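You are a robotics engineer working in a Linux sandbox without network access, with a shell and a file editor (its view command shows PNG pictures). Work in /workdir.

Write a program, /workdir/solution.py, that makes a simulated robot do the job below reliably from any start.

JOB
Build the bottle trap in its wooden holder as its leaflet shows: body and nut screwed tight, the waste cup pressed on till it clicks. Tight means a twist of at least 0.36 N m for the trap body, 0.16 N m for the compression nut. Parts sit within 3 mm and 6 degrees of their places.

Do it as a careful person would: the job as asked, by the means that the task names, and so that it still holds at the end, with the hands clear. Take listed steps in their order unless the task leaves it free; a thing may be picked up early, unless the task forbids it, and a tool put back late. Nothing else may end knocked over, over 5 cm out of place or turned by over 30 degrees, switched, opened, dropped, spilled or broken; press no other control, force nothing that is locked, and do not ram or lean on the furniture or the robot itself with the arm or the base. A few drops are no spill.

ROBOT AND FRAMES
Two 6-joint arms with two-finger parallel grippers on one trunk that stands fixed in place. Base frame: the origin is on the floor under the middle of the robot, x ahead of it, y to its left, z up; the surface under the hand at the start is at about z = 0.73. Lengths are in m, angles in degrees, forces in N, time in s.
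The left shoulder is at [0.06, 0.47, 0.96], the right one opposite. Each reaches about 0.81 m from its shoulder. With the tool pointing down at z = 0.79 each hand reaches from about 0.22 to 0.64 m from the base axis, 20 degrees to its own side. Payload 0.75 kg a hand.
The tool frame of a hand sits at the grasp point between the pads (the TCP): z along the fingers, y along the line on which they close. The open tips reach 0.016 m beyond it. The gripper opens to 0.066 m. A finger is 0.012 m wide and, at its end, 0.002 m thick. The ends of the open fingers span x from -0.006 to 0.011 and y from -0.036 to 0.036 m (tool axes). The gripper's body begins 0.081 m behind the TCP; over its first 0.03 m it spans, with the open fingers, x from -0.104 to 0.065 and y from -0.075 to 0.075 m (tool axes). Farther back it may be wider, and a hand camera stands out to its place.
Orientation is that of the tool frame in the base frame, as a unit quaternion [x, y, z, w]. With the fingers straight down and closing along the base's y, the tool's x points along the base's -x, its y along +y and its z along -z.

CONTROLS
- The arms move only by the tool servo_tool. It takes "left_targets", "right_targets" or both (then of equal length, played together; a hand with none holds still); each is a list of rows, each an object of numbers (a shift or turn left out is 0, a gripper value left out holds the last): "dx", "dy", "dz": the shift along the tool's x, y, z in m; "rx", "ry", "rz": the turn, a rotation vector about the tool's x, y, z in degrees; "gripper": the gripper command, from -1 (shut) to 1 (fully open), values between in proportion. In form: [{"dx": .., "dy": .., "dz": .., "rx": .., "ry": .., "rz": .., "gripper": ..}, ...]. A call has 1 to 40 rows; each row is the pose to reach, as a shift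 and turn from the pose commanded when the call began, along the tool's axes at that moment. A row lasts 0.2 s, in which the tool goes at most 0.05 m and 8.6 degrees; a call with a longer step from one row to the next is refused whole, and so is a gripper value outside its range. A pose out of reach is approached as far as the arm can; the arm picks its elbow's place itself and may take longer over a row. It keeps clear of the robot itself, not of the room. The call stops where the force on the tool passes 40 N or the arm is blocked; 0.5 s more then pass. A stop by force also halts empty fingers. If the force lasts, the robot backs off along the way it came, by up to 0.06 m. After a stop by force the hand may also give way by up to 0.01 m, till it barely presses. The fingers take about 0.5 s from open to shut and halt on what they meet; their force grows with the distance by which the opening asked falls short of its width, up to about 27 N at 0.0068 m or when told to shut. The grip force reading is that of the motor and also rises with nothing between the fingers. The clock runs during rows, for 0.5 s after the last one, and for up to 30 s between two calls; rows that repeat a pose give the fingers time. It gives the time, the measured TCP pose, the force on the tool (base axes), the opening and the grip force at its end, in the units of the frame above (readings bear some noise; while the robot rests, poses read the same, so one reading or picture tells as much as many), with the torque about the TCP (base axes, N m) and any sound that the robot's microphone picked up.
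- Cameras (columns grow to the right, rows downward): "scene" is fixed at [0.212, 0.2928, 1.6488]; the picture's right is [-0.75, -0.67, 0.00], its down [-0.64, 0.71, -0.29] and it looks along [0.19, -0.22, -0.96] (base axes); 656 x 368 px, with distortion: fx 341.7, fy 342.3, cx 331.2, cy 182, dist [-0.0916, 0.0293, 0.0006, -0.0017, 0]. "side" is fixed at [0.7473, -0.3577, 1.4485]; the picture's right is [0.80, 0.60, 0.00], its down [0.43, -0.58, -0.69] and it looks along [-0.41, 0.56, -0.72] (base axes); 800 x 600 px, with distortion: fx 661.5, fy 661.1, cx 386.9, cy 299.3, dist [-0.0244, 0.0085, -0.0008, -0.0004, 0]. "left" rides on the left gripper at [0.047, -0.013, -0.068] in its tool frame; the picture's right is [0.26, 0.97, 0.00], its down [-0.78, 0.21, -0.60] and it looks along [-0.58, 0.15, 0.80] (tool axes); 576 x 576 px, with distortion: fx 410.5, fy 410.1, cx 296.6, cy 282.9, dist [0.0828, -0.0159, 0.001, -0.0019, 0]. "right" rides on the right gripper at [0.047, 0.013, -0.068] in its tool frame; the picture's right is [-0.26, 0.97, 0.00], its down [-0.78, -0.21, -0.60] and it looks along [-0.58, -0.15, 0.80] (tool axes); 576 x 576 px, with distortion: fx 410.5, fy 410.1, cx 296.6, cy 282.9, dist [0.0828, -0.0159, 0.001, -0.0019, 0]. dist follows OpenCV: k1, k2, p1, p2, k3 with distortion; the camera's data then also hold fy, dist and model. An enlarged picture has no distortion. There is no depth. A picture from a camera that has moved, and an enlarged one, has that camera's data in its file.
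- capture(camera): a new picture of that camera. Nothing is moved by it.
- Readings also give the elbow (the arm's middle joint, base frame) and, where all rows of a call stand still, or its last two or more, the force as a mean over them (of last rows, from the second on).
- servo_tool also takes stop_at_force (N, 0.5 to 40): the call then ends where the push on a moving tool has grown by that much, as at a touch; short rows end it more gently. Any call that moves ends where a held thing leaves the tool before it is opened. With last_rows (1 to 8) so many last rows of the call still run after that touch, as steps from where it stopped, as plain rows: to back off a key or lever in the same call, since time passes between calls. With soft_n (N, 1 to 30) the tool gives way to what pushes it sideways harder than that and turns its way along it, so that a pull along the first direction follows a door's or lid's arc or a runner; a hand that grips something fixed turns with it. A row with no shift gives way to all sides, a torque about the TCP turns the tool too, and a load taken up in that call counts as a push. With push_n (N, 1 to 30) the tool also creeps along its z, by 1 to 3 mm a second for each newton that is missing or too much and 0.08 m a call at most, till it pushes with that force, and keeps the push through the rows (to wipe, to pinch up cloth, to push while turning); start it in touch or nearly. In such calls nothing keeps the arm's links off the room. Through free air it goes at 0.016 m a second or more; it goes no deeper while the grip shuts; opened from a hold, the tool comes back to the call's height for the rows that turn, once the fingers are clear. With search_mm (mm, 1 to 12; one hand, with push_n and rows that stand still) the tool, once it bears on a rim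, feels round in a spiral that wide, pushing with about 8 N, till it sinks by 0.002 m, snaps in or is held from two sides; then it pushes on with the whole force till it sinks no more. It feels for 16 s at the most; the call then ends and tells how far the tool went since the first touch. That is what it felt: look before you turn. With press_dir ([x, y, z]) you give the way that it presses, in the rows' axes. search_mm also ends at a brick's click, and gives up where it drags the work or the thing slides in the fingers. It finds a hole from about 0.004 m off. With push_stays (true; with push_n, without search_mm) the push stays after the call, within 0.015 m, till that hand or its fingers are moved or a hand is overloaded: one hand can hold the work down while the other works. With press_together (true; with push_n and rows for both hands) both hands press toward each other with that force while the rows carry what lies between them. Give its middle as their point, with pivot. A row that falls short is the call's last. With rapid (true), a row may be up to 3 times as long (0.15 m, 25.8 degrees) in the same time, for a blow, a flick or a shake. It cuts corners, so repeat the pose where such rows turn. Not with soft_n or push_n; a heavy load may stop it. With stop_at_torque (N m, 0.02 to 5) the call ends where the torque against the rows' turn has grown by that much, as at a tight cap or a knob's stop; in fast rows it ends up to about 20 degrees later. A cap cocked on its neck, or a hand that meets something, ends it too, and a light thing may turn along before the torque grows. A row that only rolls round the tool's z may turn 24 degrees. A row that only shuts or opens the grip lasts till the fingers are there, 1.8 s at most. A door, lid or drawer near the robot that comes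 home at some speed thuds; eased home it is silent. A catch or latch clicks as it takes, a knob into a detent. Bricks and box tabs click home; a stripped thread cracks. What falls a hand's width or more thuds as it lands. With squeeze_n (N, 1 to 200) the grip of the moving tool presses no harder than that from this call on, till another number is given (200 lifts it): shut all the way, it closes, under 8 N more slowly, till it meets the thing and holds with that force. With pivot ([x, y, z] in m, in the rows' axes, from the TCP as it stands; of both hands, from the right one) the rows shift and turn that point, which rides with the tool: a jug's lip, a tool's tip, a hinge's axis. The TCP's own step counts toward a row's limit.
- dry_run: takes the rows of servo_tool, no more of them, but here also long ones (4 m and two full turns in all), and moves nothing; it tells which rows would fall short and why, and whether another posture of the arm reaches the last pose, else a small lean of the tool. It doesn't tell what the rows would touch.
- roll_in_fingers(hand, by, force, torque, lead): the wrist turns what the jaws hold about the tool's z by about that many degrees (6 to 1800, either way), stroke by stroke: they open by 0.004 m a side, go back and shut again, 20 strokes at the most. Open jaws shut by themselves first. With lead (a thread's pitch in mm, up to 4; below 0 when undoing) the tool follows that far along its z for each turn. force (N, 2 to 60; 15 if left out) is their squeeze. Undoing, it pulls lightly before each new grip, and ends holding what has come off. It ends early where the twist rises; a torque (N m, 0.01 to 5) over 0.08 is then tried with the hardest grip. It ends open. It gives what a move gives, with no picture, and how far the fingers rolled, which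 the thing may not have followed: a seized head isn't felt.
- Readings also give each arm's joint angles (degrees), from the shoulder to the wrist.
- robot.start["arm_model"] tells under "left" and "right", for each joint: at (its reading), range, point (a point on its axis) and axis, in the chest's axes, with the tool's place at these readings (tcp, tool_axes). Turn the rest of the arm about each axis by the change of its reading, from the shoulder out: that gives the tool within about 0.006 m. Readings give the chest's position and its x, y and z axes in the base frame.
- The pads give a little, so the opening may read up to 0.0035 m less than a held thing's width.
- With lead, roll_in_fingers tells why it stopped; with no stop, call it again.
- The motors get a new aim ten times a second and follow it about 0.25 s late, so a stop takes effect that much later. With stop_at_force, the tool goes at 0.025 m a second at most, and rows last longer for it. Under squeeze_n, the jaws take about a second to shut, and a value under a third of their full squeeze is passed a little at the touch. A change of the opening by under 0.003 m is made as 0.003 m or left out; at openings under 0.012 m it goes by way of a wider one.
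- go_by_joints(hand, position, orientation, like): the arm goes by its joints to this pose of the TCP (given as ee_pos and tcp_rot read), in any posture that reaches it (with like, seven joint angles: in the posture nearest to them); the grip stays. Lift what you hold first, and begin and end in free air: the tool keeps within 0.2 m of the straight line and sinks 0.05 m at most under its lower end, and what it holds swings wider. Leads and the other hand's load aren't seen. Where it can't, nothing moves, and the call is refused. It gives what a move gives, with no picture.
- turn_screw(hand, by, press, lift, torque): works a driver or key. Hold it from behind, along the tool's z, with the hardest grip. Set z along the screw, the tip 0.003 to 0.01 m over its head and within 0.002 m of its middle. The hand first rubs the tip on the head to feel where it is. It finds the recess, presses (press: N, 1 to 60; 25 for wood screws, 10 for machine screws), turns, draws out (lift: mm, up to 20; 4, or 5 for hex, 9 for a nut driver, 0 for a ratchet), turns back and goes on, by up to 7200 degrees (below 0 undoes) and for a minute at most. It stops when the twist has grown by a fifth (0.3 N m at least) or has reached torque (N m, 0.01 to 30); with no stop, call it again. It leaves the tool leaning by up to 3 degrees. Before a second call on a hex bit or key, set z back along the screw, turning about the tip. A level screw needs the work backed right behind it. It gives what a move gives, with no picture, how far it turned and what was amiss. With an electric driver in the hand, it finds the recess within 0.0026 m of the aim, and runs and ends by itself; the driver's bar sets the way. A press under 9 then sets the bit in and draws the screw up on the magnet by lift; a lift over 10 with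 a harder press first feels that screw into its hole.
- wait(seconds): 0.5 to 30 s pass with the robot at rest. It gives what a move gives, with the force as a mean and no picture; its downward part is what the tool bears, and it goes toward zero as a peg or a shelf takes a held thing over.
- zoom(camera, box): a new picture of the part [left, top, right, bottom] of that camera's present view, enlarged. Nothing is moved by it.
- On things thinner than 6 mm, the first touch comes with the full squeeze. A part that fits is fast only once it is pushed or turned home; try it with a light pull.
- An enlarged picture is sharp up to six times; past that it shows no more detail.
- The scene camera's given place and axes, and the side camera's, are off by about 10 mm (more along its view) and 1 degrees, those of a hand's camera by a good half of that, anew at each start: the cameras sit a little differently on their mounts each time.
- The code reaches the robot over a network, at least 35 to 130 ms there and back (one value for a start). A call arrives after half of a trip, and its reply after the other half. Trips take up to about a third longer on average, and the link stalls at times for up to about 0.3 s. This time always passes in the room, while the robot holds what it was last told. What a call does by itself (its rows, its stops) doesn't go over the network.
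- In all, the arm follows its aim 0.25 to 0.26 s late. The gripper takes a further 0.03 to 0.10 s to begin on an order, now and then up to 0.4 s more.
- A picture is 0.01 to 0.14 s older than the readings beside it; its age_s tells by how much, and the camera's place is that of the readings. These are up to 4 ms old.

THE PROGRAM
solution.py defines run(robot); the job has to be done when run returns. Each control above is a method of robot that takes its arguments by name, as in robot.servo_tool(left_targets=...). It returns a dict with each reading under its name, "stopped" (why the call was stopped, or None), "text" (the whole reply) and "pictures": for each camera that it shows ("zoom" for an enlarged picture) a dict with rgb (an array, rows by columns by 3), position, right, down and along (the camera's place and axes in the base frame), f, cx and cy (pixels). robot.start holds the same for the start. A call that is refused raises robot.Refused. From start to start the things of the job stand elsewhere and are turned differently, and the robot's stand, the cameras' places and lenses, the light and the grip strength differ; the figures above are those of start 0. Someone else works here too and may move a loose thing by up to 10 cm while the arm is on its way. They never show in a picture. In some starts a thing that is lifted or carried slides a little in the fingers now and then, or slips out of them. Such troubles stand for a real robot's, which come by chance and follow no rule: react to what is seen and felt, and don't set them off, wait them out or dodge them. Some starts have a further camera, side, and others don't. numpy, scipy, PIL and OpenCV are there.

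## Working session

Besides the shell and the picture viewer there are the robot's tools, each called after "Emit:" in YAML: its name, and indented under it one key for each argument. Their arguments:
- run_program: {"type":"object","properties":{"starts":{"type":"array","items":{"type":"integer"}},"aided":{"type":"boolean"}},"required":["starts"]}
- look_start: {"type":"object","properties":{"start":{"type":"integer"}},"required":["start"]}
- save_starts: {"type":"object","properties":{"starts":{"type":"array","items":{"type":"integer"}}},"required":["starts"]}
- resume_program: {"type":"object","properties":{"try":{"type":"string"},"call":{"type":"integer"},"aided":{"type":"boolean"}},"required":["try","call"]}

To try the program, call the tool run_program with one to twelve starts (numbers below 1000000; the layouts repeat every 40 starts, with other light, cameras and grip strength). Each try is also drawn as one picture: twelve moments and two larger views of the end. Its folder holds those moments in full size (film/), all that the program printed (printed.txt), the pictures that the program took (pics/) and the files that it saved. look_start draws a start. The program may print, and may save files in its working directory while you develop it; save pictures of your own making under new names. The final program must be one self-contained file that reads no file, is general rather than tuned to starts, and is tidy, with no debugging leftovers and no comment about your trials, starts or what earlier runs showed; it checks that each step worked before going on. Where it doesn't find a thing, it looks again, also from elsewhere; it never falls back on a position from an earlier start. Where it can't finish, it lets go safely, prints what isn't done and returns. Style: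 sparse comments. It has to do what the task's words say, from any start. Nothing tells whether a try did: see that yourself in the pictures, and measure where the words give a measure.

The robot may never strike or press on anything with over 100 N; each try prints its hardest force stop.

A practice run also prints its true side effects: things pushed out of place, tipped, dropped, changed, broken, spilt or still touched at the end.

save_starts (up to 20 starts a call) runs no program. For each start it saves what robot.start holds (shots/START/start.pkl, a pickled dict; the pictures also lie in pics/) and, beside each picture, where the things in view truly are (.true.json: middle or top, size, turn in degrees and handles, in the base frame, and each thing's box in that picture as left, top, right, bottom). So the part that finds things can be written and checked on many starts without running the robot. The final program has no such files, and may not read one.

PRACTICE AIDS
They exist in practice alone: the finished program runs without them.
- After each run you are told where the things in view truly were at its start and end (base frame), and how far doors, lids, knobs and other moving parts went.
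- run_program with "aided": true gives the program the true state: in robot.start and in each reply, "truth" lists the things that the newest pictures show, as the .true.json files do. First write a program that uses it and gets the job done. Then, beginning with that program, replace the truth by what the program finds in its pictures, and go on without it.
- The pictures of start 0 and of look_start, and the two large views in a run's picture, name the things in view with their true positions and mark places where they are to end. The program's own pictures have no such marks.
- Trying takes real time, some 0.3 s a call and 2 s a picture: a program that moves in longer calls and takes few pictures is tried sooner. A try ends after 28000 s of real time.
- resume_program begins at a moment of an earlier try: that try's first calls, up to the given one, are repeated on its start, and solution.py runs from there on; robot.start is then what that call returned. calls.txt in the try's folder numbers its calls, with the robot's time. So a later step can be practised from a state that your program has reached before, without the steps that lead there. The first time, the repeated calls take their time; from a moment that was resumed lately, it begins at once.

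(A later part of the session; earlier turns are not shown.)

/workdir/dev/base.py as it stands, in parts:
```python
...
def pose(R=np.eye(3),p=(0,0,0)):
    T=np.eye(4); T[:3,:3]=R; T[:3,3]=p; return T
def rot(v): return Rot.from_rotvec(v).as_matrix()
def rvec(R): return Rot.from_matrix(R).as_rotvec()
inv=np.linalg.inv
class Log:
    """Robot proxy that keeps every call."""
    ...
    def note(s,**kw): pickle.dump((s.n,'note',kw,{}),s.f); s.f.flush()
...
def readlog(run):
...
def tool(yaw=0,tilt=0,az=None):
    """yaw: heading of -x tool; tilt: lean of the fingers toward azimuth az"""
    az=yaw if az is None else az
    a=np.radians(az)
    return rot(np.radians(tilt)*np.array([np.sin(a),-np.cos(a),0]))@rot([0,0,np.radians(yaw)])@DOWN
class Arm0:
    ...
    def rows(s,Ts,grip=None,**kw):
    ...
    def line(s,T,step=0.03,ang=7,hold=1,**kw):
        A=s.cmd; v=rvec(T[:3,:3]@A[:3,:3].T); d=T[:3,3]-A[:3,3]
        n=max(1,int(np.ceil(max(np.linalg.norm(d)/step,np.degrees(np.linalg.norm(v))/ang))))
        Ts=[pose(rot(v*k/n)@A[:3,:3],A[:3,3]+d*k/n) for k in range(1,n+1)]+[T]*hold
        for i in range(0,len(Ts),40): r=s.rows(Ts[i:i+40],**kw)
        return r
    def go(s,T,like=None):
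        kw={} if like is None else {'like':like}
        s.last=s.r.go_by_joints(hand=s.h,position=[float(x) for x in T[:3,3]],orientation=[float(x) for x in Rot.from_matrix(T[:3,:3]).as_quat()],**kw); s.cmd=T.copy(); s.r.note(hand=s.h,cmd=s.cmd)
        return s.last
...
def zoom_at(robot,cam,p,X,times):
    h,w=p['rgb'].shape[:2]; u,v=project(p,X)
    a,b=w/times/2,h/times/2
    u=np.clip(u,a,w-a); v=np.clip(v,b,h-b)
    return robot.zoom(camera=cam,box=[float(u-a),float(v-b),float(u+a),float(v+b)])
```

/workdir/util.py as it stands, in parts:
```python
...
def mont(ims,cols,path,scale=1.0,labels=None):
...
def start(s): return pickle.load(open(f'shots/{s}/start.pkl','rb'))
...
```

View /workdir/v/a.png

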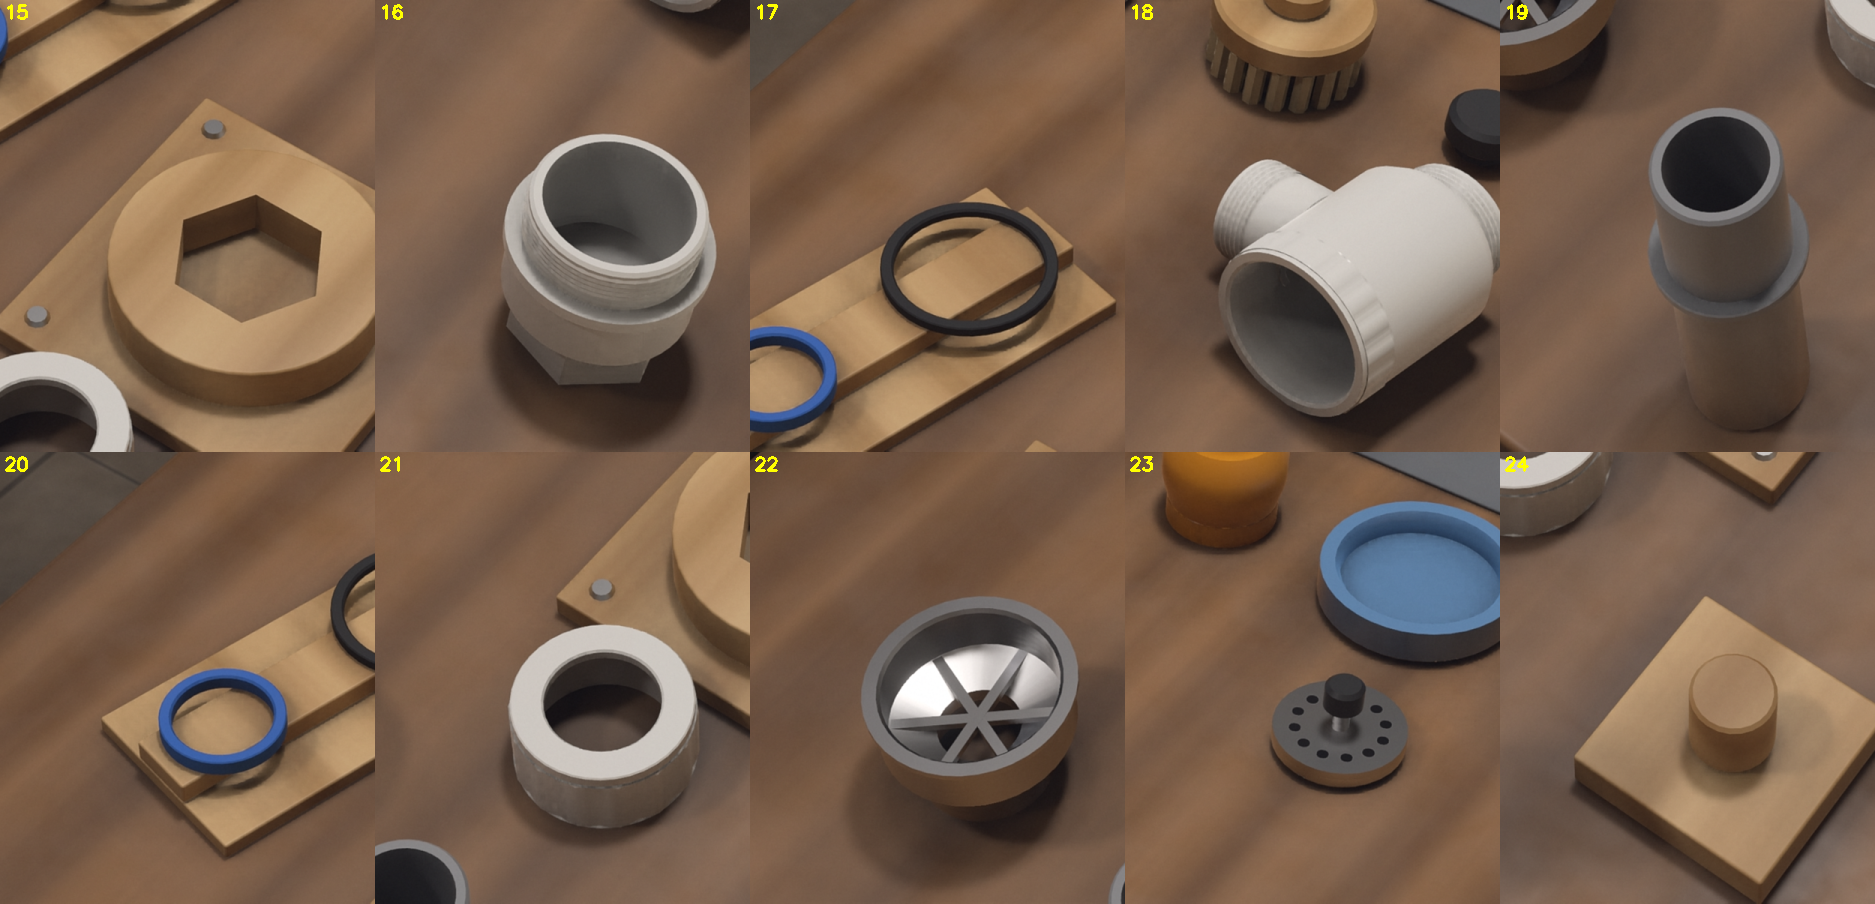

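View /workdir/v/b.png

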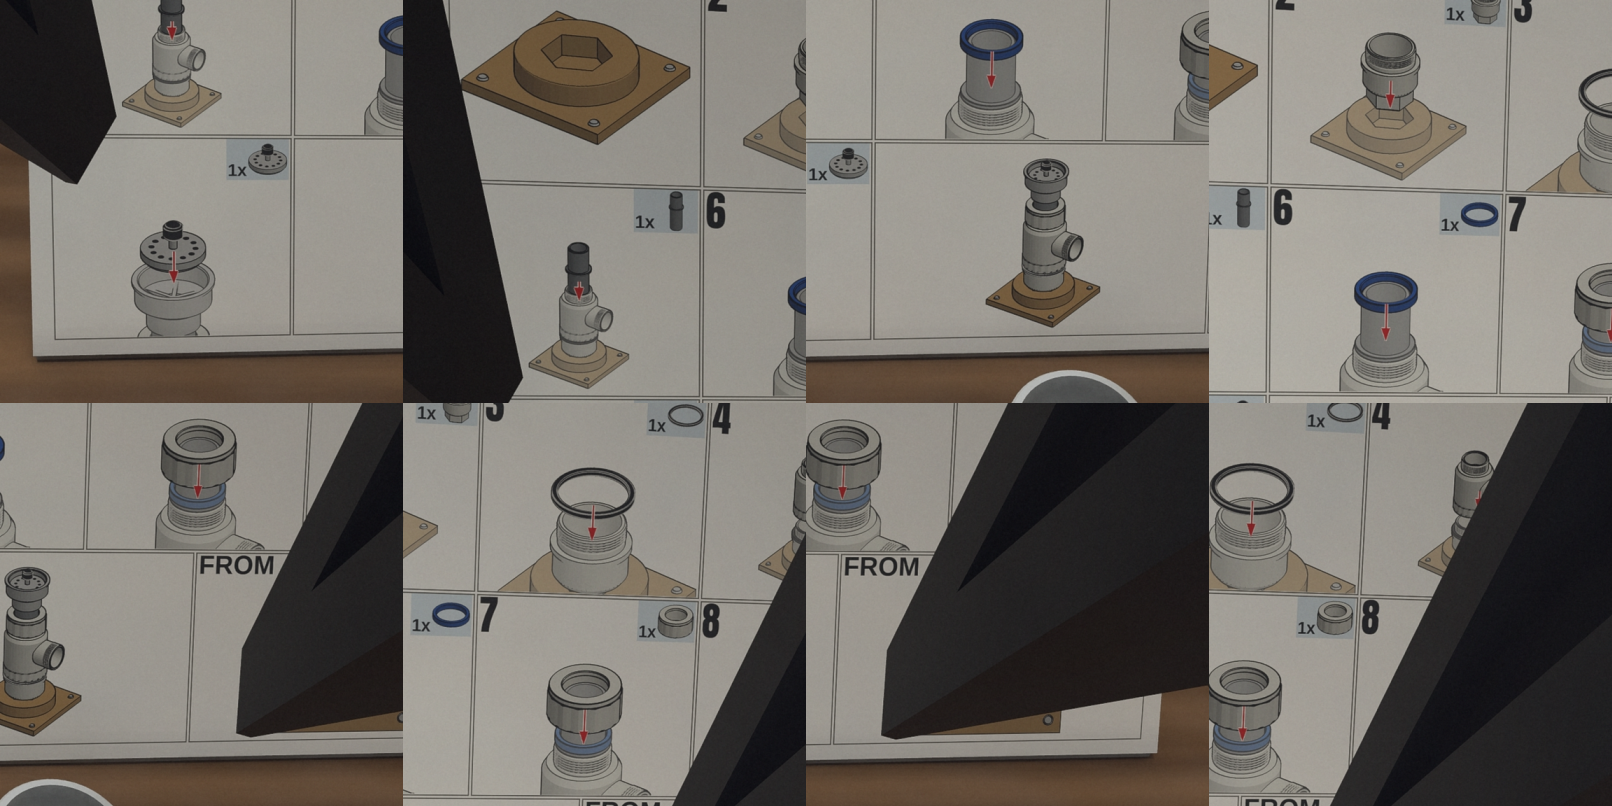

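View /workdir/v/c.png

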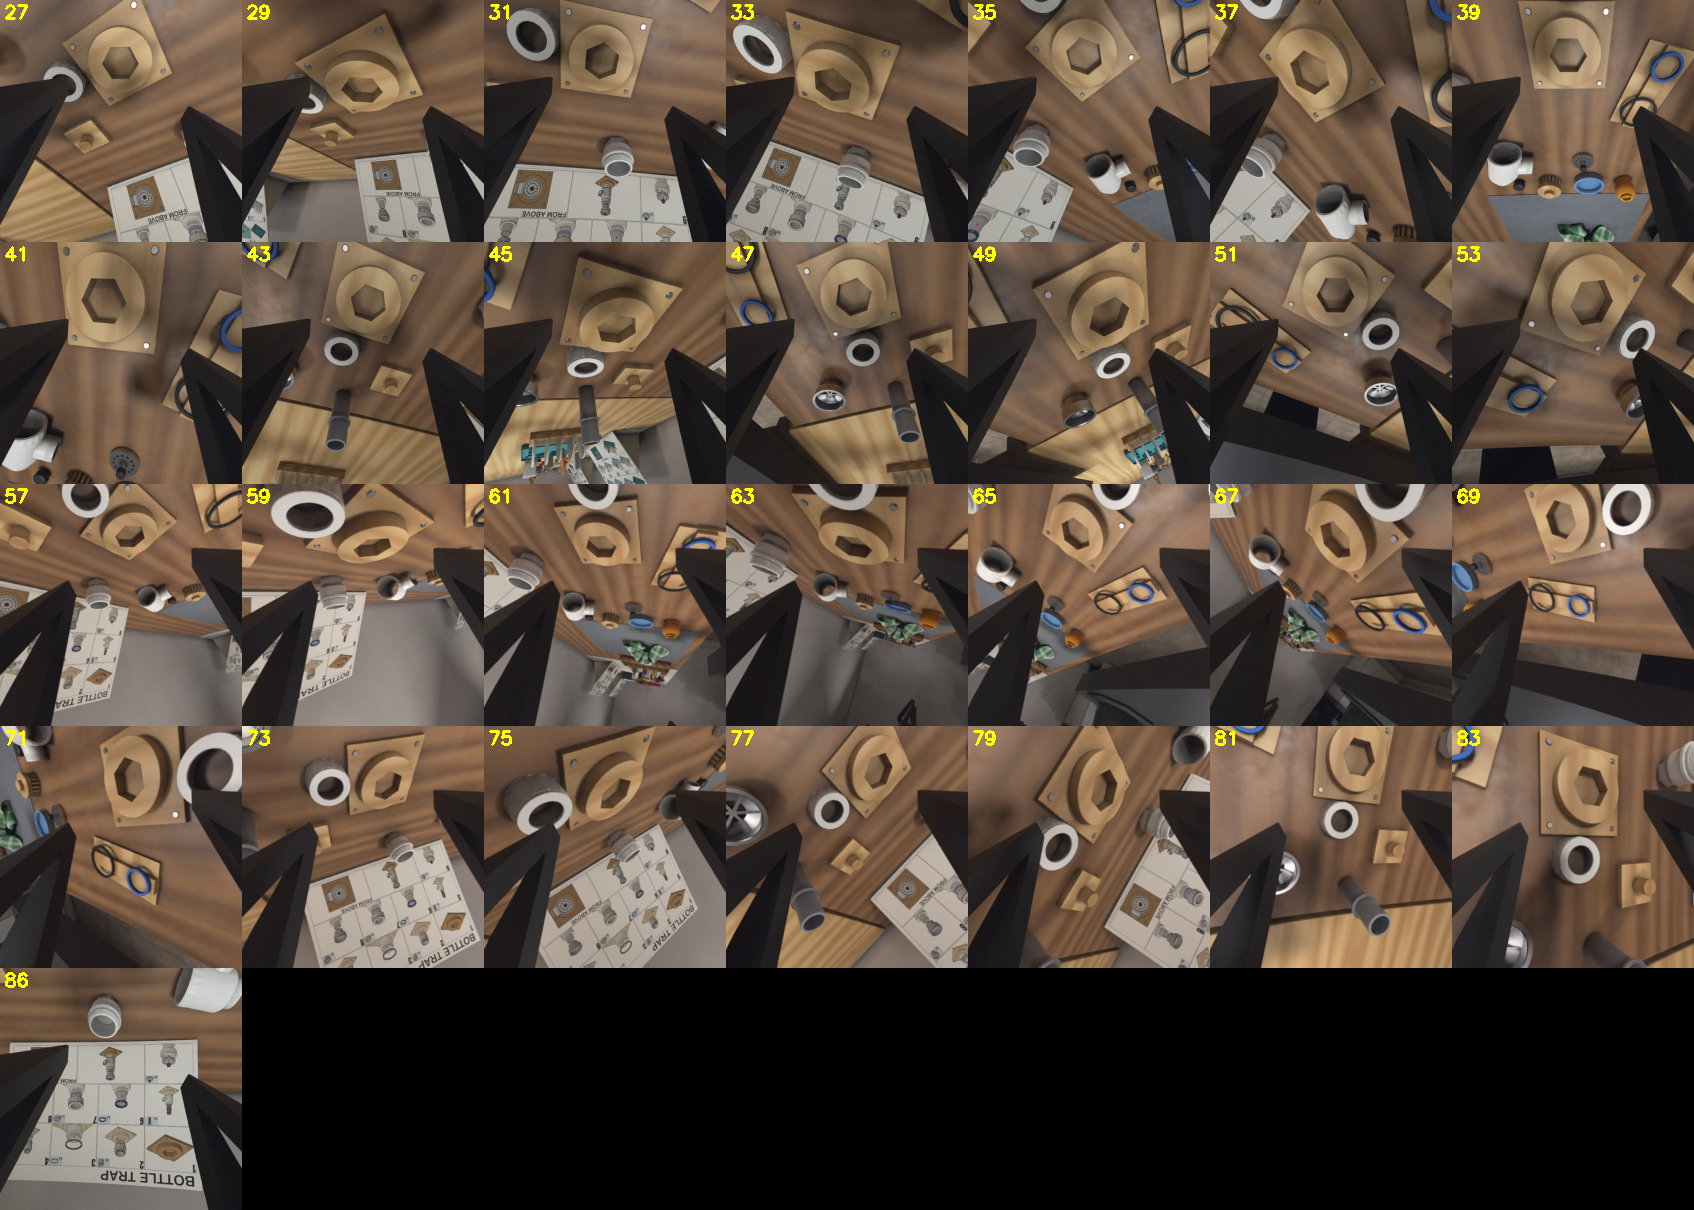

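```bash
cd /workdir && cat > dev/vis0.py <<'EOF'
import numpy as np, cv2
from base import pose,rot,rvec,inv
from scipy import ndimage
MM=1e-3
def apply(T,P): return P@T[:3,:3].T+T[:3,3]
def twist(d): return pose(rot(d[3:]),d[:3])
class View:
    def __init__(s,pic):
        from scipy.spatial.transform import Rotation as Rot
        s.T=pose(Rot.from_matrix(np.c_[pic['right'],pic['down'],pic['along']]).as_matrix(),pic['position'])
        s.f=float(pic['f']); s.c=np.array([pic['cx'],pic['cy']],float); rgb=pic['rgb']
        if 'dist' in pic:
            K=np.array([[s.f,0,s.c[0]],[0,pic['fy'],s.c[1]],[0,0,1]]); N=K.copy(); N[1,1]=s.f
            m=cv2.initUndistortRectifyMap(K,np.array(pic['dist'],float),None,N,rgb.shape[1::-1],cv2.CV_32FC1)
            rgb=cv2.remap(rgb,m[0],m[1],cv2.INTER_CUBIC,borderMode=cv2.BORDER_REPLICATE)
        s.rgb=rgb; s.size=np.array(rgb.shape[1::-1])
        g=np.log(cv2.GaussianBlur(rgb.astype('f4'),(0,0),0.8)+25)
        s.feat=np.dstack([g.mean(2),g[...,0]-g[...,2],g[...,1]-(g[...,0]+g[...,2])/2]).astype('f4')
    def px(s,P): return P[...,:2]/np.maximum(P[...,2:],1e-3)*s.f+s.c
class Lathe:
    def __init__(s,profile,rings=None,frame=np.eye(4),sil=True):
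        s.prof=np.array(profile,float)*MM; s.frame=frame; s.sil=sil
        s.rings=s.prof[s.prof[:,0]>0] if rings is None else np.array(rings,float).reshape(-1,2)*MM
        s.z0=s.prof[:,1].min()-MM; s.res=0.2*MM
        cells=(s.prof-[0,s.z0])/s.res
        m=np.zeros((int(cells[:,1].max())+6,int(cells[:,0].max())+6),'u1')
        cv2.fillPoly(m,[np.round(cells*16).astype('i4')],1,shift=4)
        s.solid=cv2.erode(m,np.ones((5,5),'u1')).astype(bool)
    def edges(s,eye,step):
        P,D,I=[],[],[]; e=apply(inv(s.frame),eye)
        for k,(r,z) in enumerate(s.rings):
            a=np.linspace(0,2*np.pi,max(12,int(2*np.pi*r/step)),endpoint=False)
            P.append(np.c_[r*np.cos(a),r*np.sin(a),a*0+z]); D.append(np.c_[-np.sin(a),np.cos(a),a*0]); I.append(a*0+k)
        if s.sil:
            for k,((r0,z0),(r1,z1)) in enumerate(zip(s.prof[:-1],s.prof[1:])):
                if z1-z0<2.5*MM or r0<=0: continue
                c=(r0+(r1-r0)/(z1-z0)*(e[2]-z0))/np.hypot(*e[:2])
                if abs(c)>=1: continue
                n=max(1,int((z1-z0)/step)); t=(np.arange(n)[:,None]+0.5)/n
                for sg in (-1,1):
                    a=np.arctan2(e[1],e[0])+sg*np.arccos(c); u=np.array([np.cos(a),np.sin(a)])
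                    p,q=np.r_[r0*u,z0],np.r_[r1*u,z1]
                    P.append(p+t*(q-p)); D.append(np.tile((q-p)/np.linalg.norm(q-p),(n,1))); I.append(np.full(n,50+k))
        if not P: return np.zeros((0,3)),np.zeros((0,3)),np.zeros(0)
        return apply(s.frame,np.vstack(P)),np.vstack(D)@s.frame[:3,:3].T,np.concatenate(I)
    def hides(s,P,eye):
        F=inv(s.frame); P=apply(F,P); d=apply(F,eye)-P; L=np.linalg.norm(d,axis=1,keepdims=True); d/=L
        t=np.r_[np.arange(0.5,6,0.5),np.arange(6,130,1.0)]*MM
        X=P[:,None]+d[:,None]*np.minimum(t[None],L)[...,None]
        i=np.clip(((X[...,2]-s.z0)/s.res+.5).astype(int),0,s.solid.shape[0]-1); j=np.minimum((np.hypot(X[...,0],X[...,1])/s.res+.5).astype(int),s.solid.shape[1]-1)
        return s.solid[i,j].any(1)
class Prism:
    def __init__(s,poly,z0,z1,which='tbv',frame=np.eye(4),solid=True):
        s.poly=np.array(poly,float)*MM; s.z=(z0*MM,z1*MM); s.which=which; s.frame=frame; s.solid=solid
        d=np.roll(s.poly,-1,0)-s.poly; n=np.c_[d[:,1],-d[:,0]]/np.linalg.norm(d,axis=1)[:,None]
        s.N=np.vstack([np.c_[n,n[:,0]*0],[0,0,1],[0,0,-1]]); s.d=np.r_[(n*s.poly).sum(1),s.z[1],-s.z[0]]-0.3*MM
    def edges(s,eye,step):
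        segs=[]
        for a,b in zip(s.poly,np.roll(s.poly,-1,0)):
            if 'b' in s.which: segs.append((np.r_[a,s.z[0]],np.r_[b,s.z[0]],0))
            if 't' in s.which: segs.append((np.r_[a,s.z[1]],np.r_[b,s.z[1]],1))
            if 'v' in s.which: segs.append((np.r_[a,s.z[0]],np.r_[a,s.z[1]],2))
        P,D,I=[],[],[]
        for p,q,k in segs:
            L=np.linalg.norm(q-p); n=max(1,int(L/step)); t=(np.arange(n)[:,None]+0.5)/n
            P.append(p+t*(q-p)); D.append(np.tile((q-p)/L,(n,1))); I.append(np.full(n,k))
        return apply(s.frame,np.vstack(P)),np.vstack(D)@s.frame[:3,:3].T,np.concatenate(I)
    def hides(s,P,eye):
        if not s.solid: return np.zeros(len(P),bool)
        F=inv(s.frame); a=apply(F,P)@s.N.T-s.d; b=apply(F,eye)@s.N.T-s.d
        t=a/(a-b+1e-12)
        return ~((a>0)&(b>0)).any(1)&(np.where(a>0,t,0).max(1)<np.where(b>0,t,1).min(1))
def ngon(n,r,a0=0): a=np.radians(a0)+np.arange(n)*2*np.pi/n; return np.c_[r*np.cos(a),r*np.sin(a)]
def rectp(a,b): return [(a,-b),(a,b),(-a,b),(-a,-b)]
def edges(shape,eye,step,vis=True):
    E=[c.edges(eye,step) for c in shape]
    P=np.vstack([e[0] for e in E]); D=np.vstack([e[1] for e in E]); I=np.concatenate([e[2]+100*k for k,e in enumerate(E)]).astype(int)
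    ok=np.ones(len(P),bool)
    for c in shape: ok[ok]=~c.hides(P[ok],eye)
    return (P[ok],D[ok],I[ok]) if vis else (P,D,I,ok)
def scan(v,P,D,reach):
    """P,D in camera axes. returns px, normal, offsets, response"""
    u=v.px(P); t=v.px(P+1e-4*D)-u; t/=np.linalg.norm(t,axis=1,keepdims=True)+1e-12; n=np.c_[-t[:,1],t[:,0]]
    s=np.arange(-reach-1,reach+1.01,0.5); acc=0
    for k in (-2,0,2):
        g=(u[:,None]+n[:,None]*s[None,:,None]+k*t[:,None]).astype('f4')
        acc=acc+cv2.remap(v.feat,g[...,0],g[...,1],cv2.INTER_CUBIC,borderMode=cv2.BORDER_REPLICATE)/3
    m=np.linalg.norm(acc[:,2:]-acc[:,:-2],axis=2)
    a,b,c=m[:,:-2],m[:,1:-1],m[:,2:]
    peak=(b>a)&(b>=c); off=s[2:-2]+np.where(peak,0.25*(a-c)/np.minimum(a-2*b+c,-1e-9),0)
    return u,n,off,np.where(peak,b*b/(b*b+0.02**2),0)
def jac(v,P,n):
    g=np.c_[n,-(n*P[:,:2]).sum(1)/P[:,2]]*(v.f/P[:,2:]); return g
def fit(v,shape,T,sig,reach=(12,5,3),step=None,mask=None):
    """T: part in the camera. sig: prior sigmas of a twist in the part's axes"""
    T0=T.copy(); sig=np.array(sig,float)
    for R in reach:
        st=step or 5*T[2,3]/v.f
        P,D,I=edges(shape,inv(T)[:3,3],st)
        Pc=apply(T,P); u=v.px(Pc); ok=((u>3)&(u<v.size-4)).all(1)&(Pc[:,2]>0.01)
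        if mask is not None: ok[ok]=~mask[u[ok,1].astype(int),u[ok,0].astype(int)]
        P,D,I,Pc=P[ok],D[ok],I[ok],Pc[ok]
        if len(P)<10: return T,0,None
        u,n,off,resp=scan(v,Pc,D@T[:3,:3].T,R)
        g=jac(v,Pc,n)@T[:3,:3]; J=np.c_[g,np.cross(P,g)]
        E=inv(T0)@T; d0=np.r_[E[:3,3],rvec(E[:3,:3])]; d=np.zeros(6)
        for sg in np.geomspace(R/2,max(0.6,R/6),8):
            r=off-(J@d)[:,None]; w=resp*np.exp(-r*r/(2*sg*sg)); W=w.sum(1); r=(w*r).sum(1)/(W+1e-12); W=W/(W+0.2)
            A=(J.T*W)@J/sg**2*0.3+np.diag(sig**-2); d+=np.linalg.solve(A,(J.T*W)@r/sg**2*0.3-(d0+d)/sig**2)
        T=T@twist(d)
    rr=off-(J@d)[:,None]
    hit=(resp*np.exp(-rr*rr/2)).max(1)
    return T,hit.mean(),dict(P=P,I=I,n=n,r=r,W=W,hit=hit,u=u+n*(J@d)[:,None],A=A,off=rr,resp=resp,D=D)
def shift_search(v,shape,T,rad):
    P,D,I=edges(shape,inv(T)[:3,3],6*T[2,3]/v.f); Pc=apply(T,P); u=v.px(Pc); t=v.px(Pc+1e-4*D@T[:3,:3].T)-u
    k=np.round(np.arctan2(t[:,1],t[:,0])/np.pi*12).astype(int)%12
    f=cv2.GaussianBlur(v.feat,(0,0),1); gx=cv2.Sobel(f,-1,1,0)/8; gy=cv2.Sobel(f,-1,0,1)/8
    acc=np.zeros((2*rad+1,)*2,'f4'); pad=rad+300
    for j in range(12):
        a=j*np.pi/12; n=((-gx*np.sin(a)+gy*np.cos(a))**2).sum(2); tt=((gx*np.cos(a)+gy*np.sin(a))**2).sum(2)
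        m=n/(n+12*tt+0.015**2); m=np.pad(cv2.GaussianBlur(cv2.dilate(m,np.ones((3,3))),(0,0),1.5),pad)
        for x,y in np.round(u[k==j]).astype(int)+pad:
            if rad<=x<m.shape[1]-rad and rad<=y<m.shape[0]-rad: acc+=m[y-rad:y+rad+1,x-rad:x+rad+1]
    y,x=np.unravel_index(acc.argmax(),acc.shape); c=u.mean(0)
    a=np.r_[(c-v.c)/v.f,1]; b=np.r_[(c+[x-rad,y-rad]-v.c)/v.f,1]; a/=np.linalg.norm(a); b/=np.linalg.norm(b)
    return pose(rot(np.cross(a,b)))@T
def draw(v,shape,T,k=2,img=None,col=(0,255,0)):
    im=cv2.resize(v.rgb[...,::-1],None,fx=k,fy=k,interpolation=cv2.INTER_CUBIC) if img is None else img
    P,D,I=edges(shape,inv(T)[:3,3],5*T[2,3]/v.f)
    for x,y in (v.px(apply(T,P))+0.5)*k-0.5: cv2.circle(im,(int(x*16),int(y*16)),14,col,-1,cv2.LINE_AA,4)
    return im
def crop(v,im,T,X,rad,k=2,out=500):
    c=(v.px(apply(T,np.array(X,float)))+.5)*k; r=rad*v.f/T[2,3]*k
    M=np.array([[1,0,r-c[0]],[0,1,r-c[1]]])*out/(2*r)
    return cv2.warpAffine(im,M,(out,out),flags=cv2.INTER_AREA)
EOF
cat > t.py <<'EOF'
import sys; sys.path.insert(0,'dev')
from base import *; from util import *; from vis0 import *
from scipy.optimize import least_squares
lg=readlog('004')
V=[(n,View(list(d['pictures'].values())[0])) for n,name,kw,d in lg if name=='capture' and 27<=n<=83]
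def holder(p):
    a,h1,r,h2,hx,s,hs,rs=p
    return [Prism(rectp(a,a),0,h1,'t'),Lathe([(0,h1),(r,h1),(r,h2),(0,h2)],[(r,h1),(r,h2)]),Prism(ngon(6,hx),10,h2,'t',solid=False)]+[Lathe([(0,h1),(rs,h1),(rs,hs),(0,hs)],[(rs,hs)],pose(p=(x*s*MM,y*s*MM,0)),False) for x in(-1,1) for y in (-1,1)]
p=np.array([55,8,40,24,24,44,9.5,3.3]); H=pose(p=[0.43,0.085,0.73])
sh=holder(p); Ts=[]
for n,v in V:
    T=shift_search(v,sh,inv(v.T)@H,70)
    T,sc,_=fit(v,sh,T,[.01]*3+[.05]*3,(16,10,6,4)); Ts.append(T)
    print(n,round(sc,2),np.round((v.T@T)[:3,3]*1000,1),np.round(np.degrees(rvec((v.T@T)[:3,:3])),2))
mont([crop(v,draw(v,sh,T),T,[0,0,.01],0.09,out=380) for (n,v),T in list(zip(V,Ts))[::2]],5,'v/a.png')
pickle.dump(Ts,open('v/Ts.pkl','wb'))
EOF
python3 t.py
```

```text
27 0.64 [433.7  84.9 730.9] [-0.69  0.71 -1.13]
29 0.52 [434.8  86.6 733.7] [-1.16  0.12 -1.67]
31 0.65 [433.1  86.  731.2] [-1.49  0.64 -1.1 ]
33 0.64 [434.9  87.1 732.7] [-0.55 -0.11 -1.  ]
35 0.63 [432.6  86.9 730.8] [-1.44  0.23 -1.25]
37 0.55 [430.   88.8 736.5] [ 0.54 -0.19 -0.48]
39 0.65 [431.4  87.2 730.5] [-1.16 -0.08 -1.22]
41 0.58 [432.2  87.6 732.1] [-1.03 -0.14 -0.9 ]
43 0.65 [432.9  84.1 730.9] [-0.38  0.48 -1.19]
45 0.54 [433.   87.9 735.9] [-0.42  0.86 -1.36]
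47 0.59 [433.9  86.9 738. ] [ 0.75 -2.14 -1.  ]
49 0.51 [433.1  86.7 734. ] [-0.61  0.62 -1.51]
51 0.62 [433.2  86.3 736.8] [ 1.54 -0.75 -1.4 ]
53 0.53 [432.8  87.4 735.9] [ 0.07 -2.05 -0.08]
57 0.64 [427.1  77.5 726.2] [-1.75  0.66  0.88]
59 0.55 [428.8  84.3 723.8] [-1.07  1.08  1.46]
61 0.63 [430.2  74.6 724.5] [-1.63  0.61  1.  ]
63 0.58 [429.9  84.7 723.1] [-0.36 -0.56  1.49]
65 0.55 [435.5  76.2 722.6] [-0.56  0.49  0.83]
67 0.51 [435.3  80.2 722. ] [-0.6   0.22  0.8 ]
69 0.54 [438.9  75.7 725.8] [-0.56 -1.23  0.44]
71 0.49 [439.8  77.9 724.7] [-0.78 -1.    0.23]
73 0.61 [426.1  80.9 728.4] [-2.03  0.8   0.83]
75 0.57 [439.5  83.5 726.8] [ 0.02 -0.83  1.68]
77 0.66 [429.1  83.6 731.2] [-1.61  1.15  1.05]
79 0.53 [435.5  83.4 730.7] [-1.57 -0.83 -1.28]
81 0.68 [433.7  84.6 732.4] [-0.18  1.33  1.4 ]
83 0.67 [438.   83.4 731.1] [-1.36 -0.21  0.71]
```

View /workdir/v/a.png

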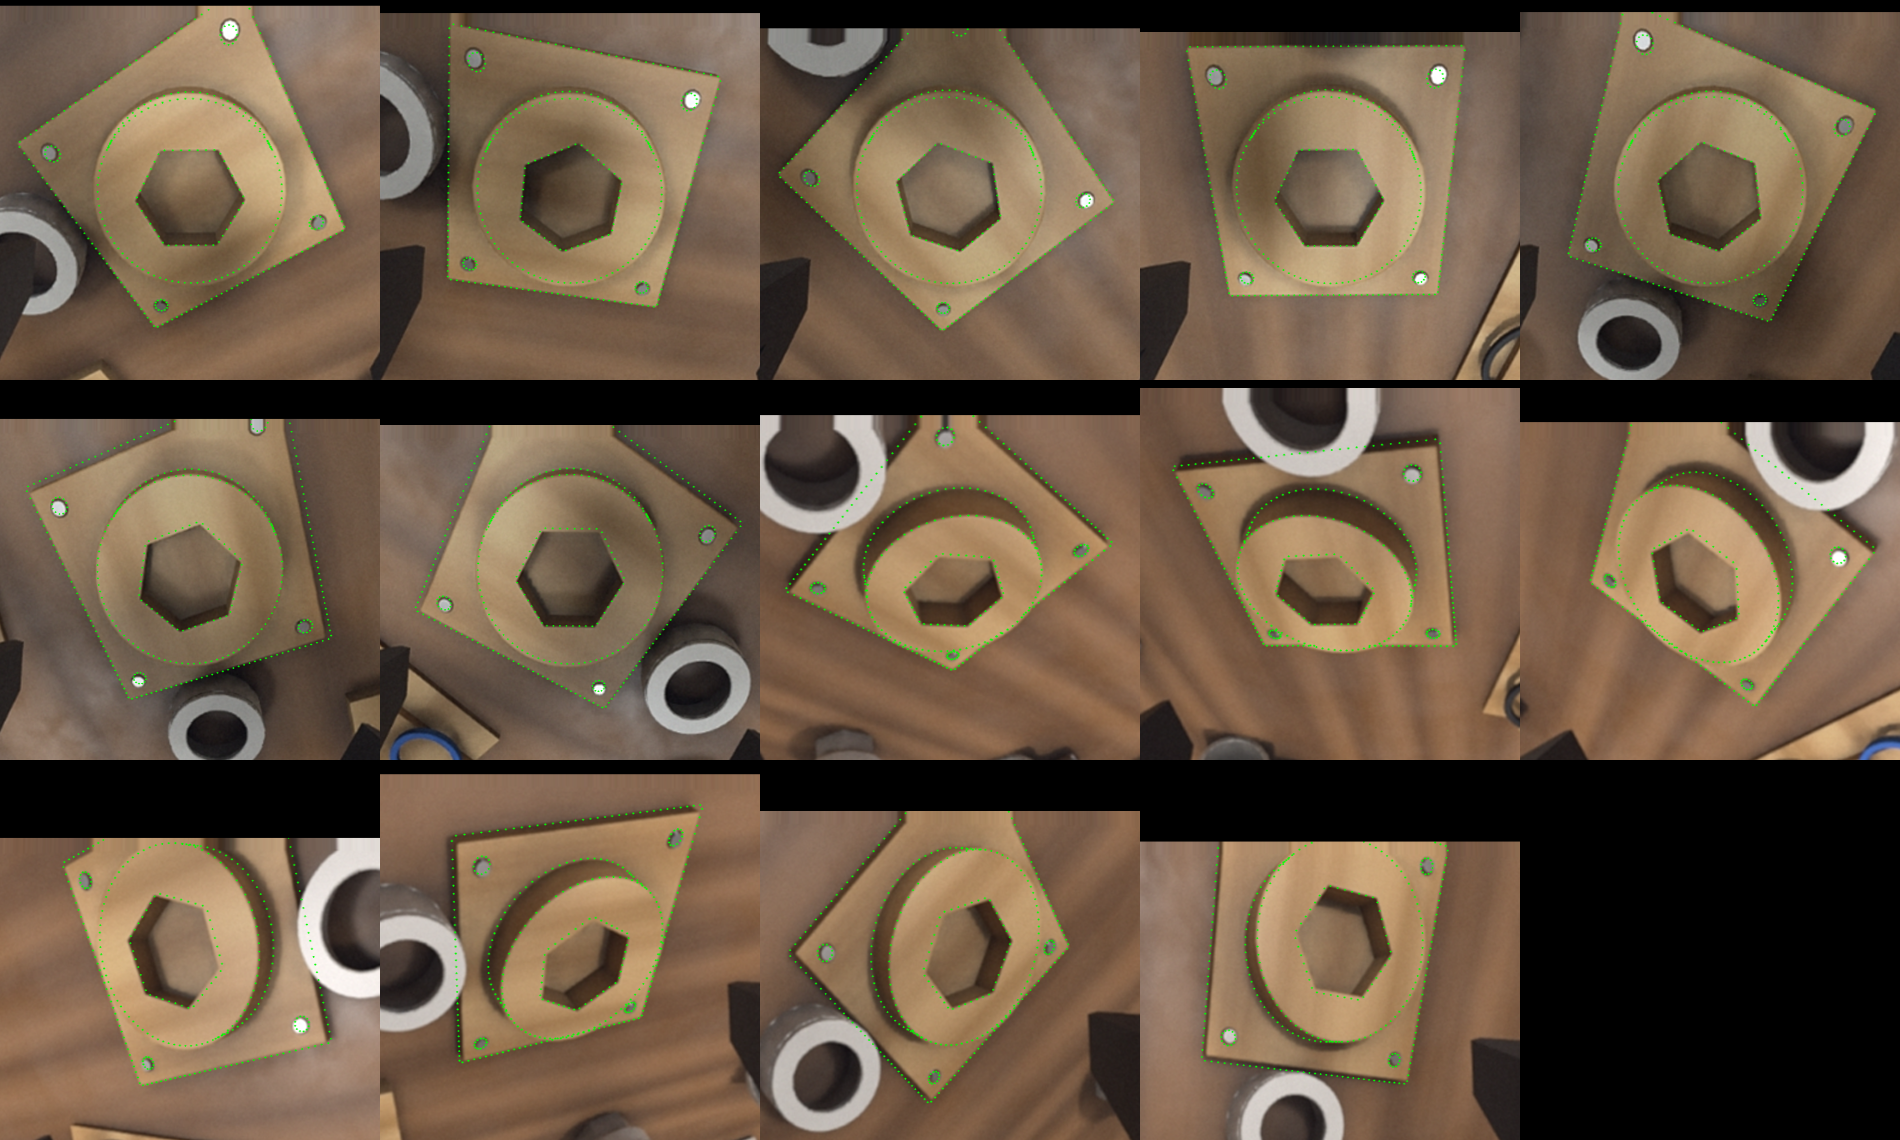

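```bash
cd /workdir && cat > dev/bundle.py <<'EOF'
from vis0 import *
def bundle(build,p,views,Ts,sig,psig,reaches=(8,6,5,4,3,3,2.5,2.5),masks=None,quiet=False):
    p=np.array(p,float); p0=p.copy(); psig=np.array(psig,float)*np.ones(len(p)); Ts=list(Ts); T0=list(Ts); sig=np.array(sig,float)
    for R in reaches:
        sh=build(p); shs=[build(p+1e-5*np.eye(len(p))[k]) for k in range(len(p))]
        items=[]
        for i,v in enumerate(views):
            T=Ts[i]; eye=inv(T)[:3,3]; st=4*T[2,3]/v.f
            P,D,I,ok=edges(sh,eye,st,False); Pc=apply(T,P); u=v.px(Pc); ok&=((u>3)&(u<v.size-4)).all(1)
            if masks is not None and masks[i] is not None: ok[ok]=~masks[i][u[ok,1].astype(int),u[ok,0].astype(int)]
            dP=[]
            for s2 in shs:
                Q=np.vstack([c.edges(eye,st)[0] for c in s2])
                dP.append((Q-P)[ok]/1e-5 if Q.shape==P.shape else 0*P[ok])
            P,D,Pc=P[ok],D[ok],Pc[ok]
            u,n,off,resp=scan(v,Pc,D@T[:3,:3].T,R); g=jac(v,Pc,n)@T[:3,:3]
            E=inv(T0[i])@T
            items.append((np.c_[g,np.cross(P,g)],np.array([(g*x).sum(1) for x in dP]).T,off,resp,np.r_[E[:3,3],rvec(E[:3,:3])]))
        ds=np.zeros((len(views),6)); dp=np.zeros(len(p))
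        for sg in np.geomspace(R/2,max(0.6,R/5),8):
            S=np.diag(psig**-2); b=-(p+dp-p0)/psig**2; keep=[]; hits=[]
            for (J,K,off,resp,d0),d in zip(items,ds):
                r=off-(J@d+K@dp)[:,None]; w=resp*np.exp(-r*r/(2*sg*sg)); W=w.sum(1); hits.append((resp*np.exp(-r*r/2)).max(1).mean()); r=(w*r).sum(1)/(W+1e-12); W=W/(W+0.2)/sg**2
                A=inv((J.T*W)@J+np.diag(sig**-2)); B=(J.T*W)@K; a=(J.T*W)@r-(d0+d)/sig**2
                S+=(K.T*W)@K-B.T@A@B; b+=(K.T*W)@r-B.T@A@a; keep.append((A,B,a))
            x=np.linalg.solve(S,b); dp+=x
            for i,(A,B,a) in enumerate(keep): ds[i]+=A@(a-B@x)
        p=p+dp; Ts=[T@twist(d) for T,d in zip(Ts,ds)]
    if not quiet: print('p',np.round(p,2).tolist(),'\n sd',np.round(np.sqrt(np.diag(inv(S))),2).tolist(),'hit',np.round(np.mean(hits),2))
    return p,Ts
EOF
cat > t.py <<'EOF'
import sys; sys.path.insert(0,'dev')
from base import *; from util import *; from bundle import *
lg=readlog('004')
V=[(n,View(list(d['pictures'].values())[0])) for n,name,kw,d in lg if name=='capture' and 27<=n<=83]
def holder(p):
    a,h1,r,h2,hx,s,hs,rs,r2,h0=p
    return [Prism(rectp(a,a),0,h1,'t'),Lathe([(0,h1),(r,h1),(r,h2),(0,h2)],[(r,h1),(r2,h2)]),Prism(ngon(6,hx),10,h2,'t',solid=False)]+[Lathe([(0,h1),(rs,h1),(rs,hs),(0,hs)],[(rs,hs)],pose(p=(x*s*MM,y*s*MM,0)),False) for x in(-1,1) for y in (-1,1)]
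p=np.array([54,8,41,24,24,44,9.5,3.,40,0]); Ts=pickle.load(open('v/Ts.pkl','rb'))
p,Ts=bundle(holder,p,[v for n,v in V],Ts,[.01]*3+[.05]*3,[2,.001,2,2,2,.001,2,2,2,1])
sh=holder(p)
for (n,v),T in zip(V,Ts): print(n,np.round((v.T@T)[:3,3]*1000,1),np.round(np.degrees(rvec((v.T@T)[:3,:3])),2))
mont([crop(v,draw(v,sh,T,3),T,[0,0,.01],0.08,3,out=600) for (n,v),T in list(zip(V,Ts))[1::5]],3,'v/a.png')
pickle.dump(Ts,open('v/Ts2.pkl','wb'))
EOF
python3 t.py
```

```text
p [53.71, 8.0, 40.8, 23.73, 23.21, 44.0, 8.45, 3.57, 40.84, 0.0] 
 sd [0.01, 0.0, 0.01, 0.02, 0.01, 0.0, 0.02, 0.01, 0.01, 1.0] hit 0.87
27 [432.3  85.9 736.2] [-0.71  0.47 -1.09]
29 [432.3  88.3 736.6] [-0.24  0.1  -0.98]
31 [431.7  85.9 736.2] [-1.16  0.34 -1.14]
33 [432.   88.3 736.2] [-0.63 -0.19 -1.01]
35 [431.4  85.8 736.1] [-1.18  0.03 -1.23]
37 [431.3  88.2 735.9] [-0.76 -0.52 -1.03]
39 [431.2  85.5 736. ] [-0.97 -0.15 -1.23]
41 [430.8  87.8 735.6] [-0.85 -0.72 -0.94]
43 [432.3  85.6 736.3] [-0.48  0.37 -1.17]
45 [432.9  87.5 736.5] [ 0.08  0.04 -0.87]
47 [432.6  85.5 736.1] [-0.17  0.12 -1.17]
49 [432.5  87.3 736.4] [ 0.22 -0.21 -0.77]
51 [432.   85.3 735.9] [-0.05 -0.12 -1.16]
53 [431.9  86.6 736.3] [ 0.15 -0.76 -0.72]
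57 [427.7  77.8 726.7] [-1.78  0.57  0.8 ]
59 [427.3  83.5 724.7] [-1.6   0.69  1.06]
61 [430.5  74.9 725.2] [-1.89  0.21  0.71]
63 [429.5  82.1 724.8] [-1.21  0.26  1.  ]
65 [434.7  74.2 726.5] [-1.57 -0.18  0.64]
67 [434.4  78.6 724.2] [-1.32 -0.09  0.52]
69 [438.3  75.4 728.3] [-1.2  -0.34  0.74]
71 [438.9  77.9 725.9] [-1.14 -0.4   0.34]
73 [427.4  81.8 728.2] [-1.52  0.89  1.04]
75 [436.6  82.2 728.8] [-1.44 -0.57  0.27]
77 [430.7  84.9 730.2] [-1.06  0.69  1.11]
79 [436.6  83.9 730.3] [-1.37 -0.35  0.6 ]
81 [434.7  85.2 731.9] [-0.72  0.46  1.08]
83 [438.5  84.  731.8] [-1.09 -0.2   0.75]
```

View /workdir/v/a.png

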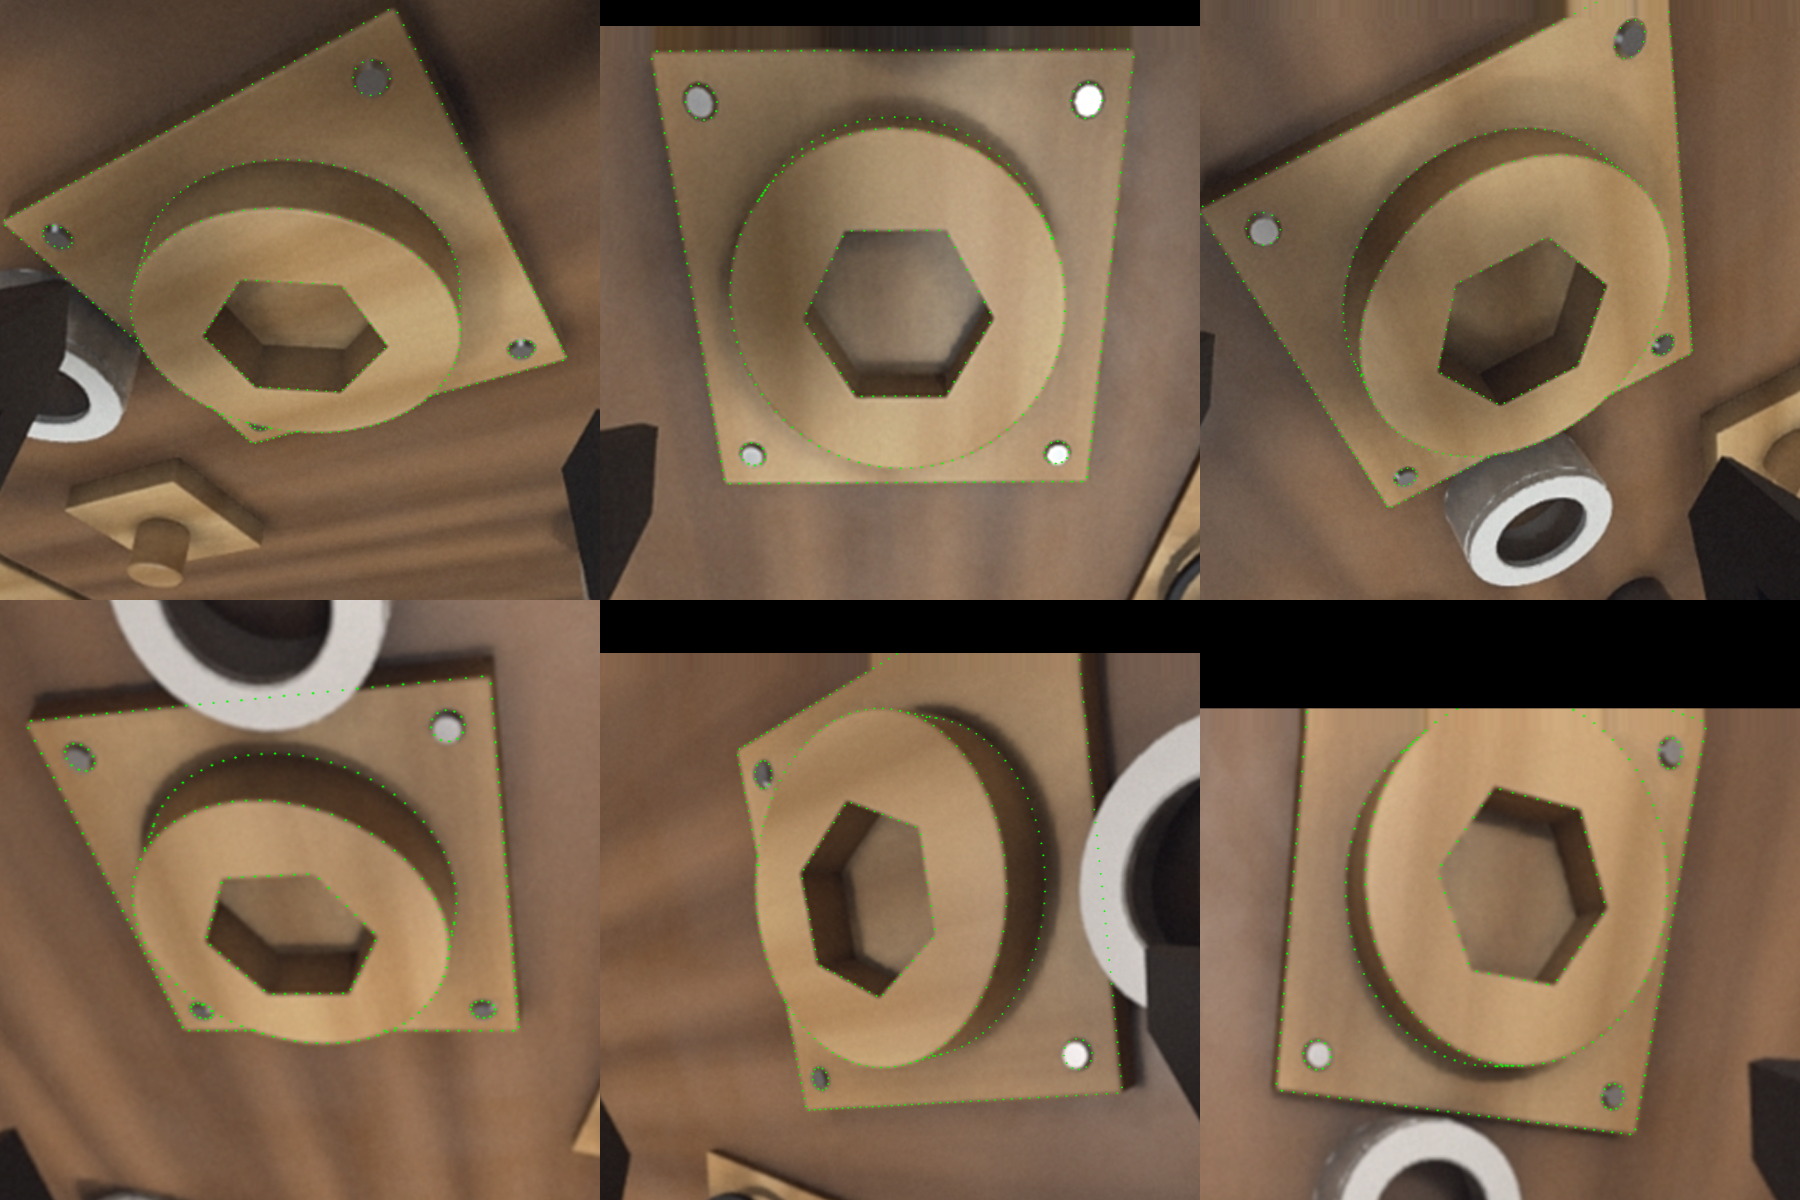

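```bash
cd /workdir && cat > solution.py <<'EOF'
import sys; sys.path.insert(0,'/workdir/dev')
from base import *
def run(robot):
    robot=Log(robot)
    th={t['name']:t for t in robot.start['truth']}
    L,R=Arm0(robot,'left'),Arm0(robot,'right')
    R.go(pose(tool(0),[0.3,-0.5,1.0]))
    H=np.array([0.43,0.085,0.75])
    Rm=tool(-46); T=pose(Rm,H+Rm@np.array([0.01,0,-0.10]))
    L.go(pose(p=[0,0,.1])@T); L.line(T); robot.capture(camera='left')
    for ax in range(3):
        for k in [2,4,6,8,10,12,10,8,6,4,2,0,-2,-4,-6,-8,-10,-12,-9,-6,-3,0]:
            d=np.zeros(3); d[ax]=k*1e-3
            L.rows([T@pose(p=d)]*2); robot.capture(camera='left')
    for ax in range(3):
        for k in [1,2,3,4,3,2,1,0,-1,-2,-3,-4,-2,0]:
            d=np.zeros(3); d[ax]=np.radians(k)
            L.rows([T@pose(rot(d))]*2); robot.capture(camera='left')
    robot.note(phase='fingers')
    L.line(pose(tool(10),[0.42,0.62,0.86]))
    for g in (1,0.6,0.2,-0.2,-0.6,-1,1):
        L.rows([L.cmd]*4,grip=g); robot.capture(camera='left')
    robot.note(phase='gripper')
    L.line(pose(tool(0),[0.42,0.15,0.95]))
    ps=robot.capture(camera='side')['pictures']['side']
    for yaw in (0,-45,-90,45,90):
        L.line(pose(tool(yaw),[0.42,0.15,0.86]))
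        zoom_at(robot,'side',ps,[0.42,0.15,0.97],1.6)
EOF
```

```text
(no output)
```

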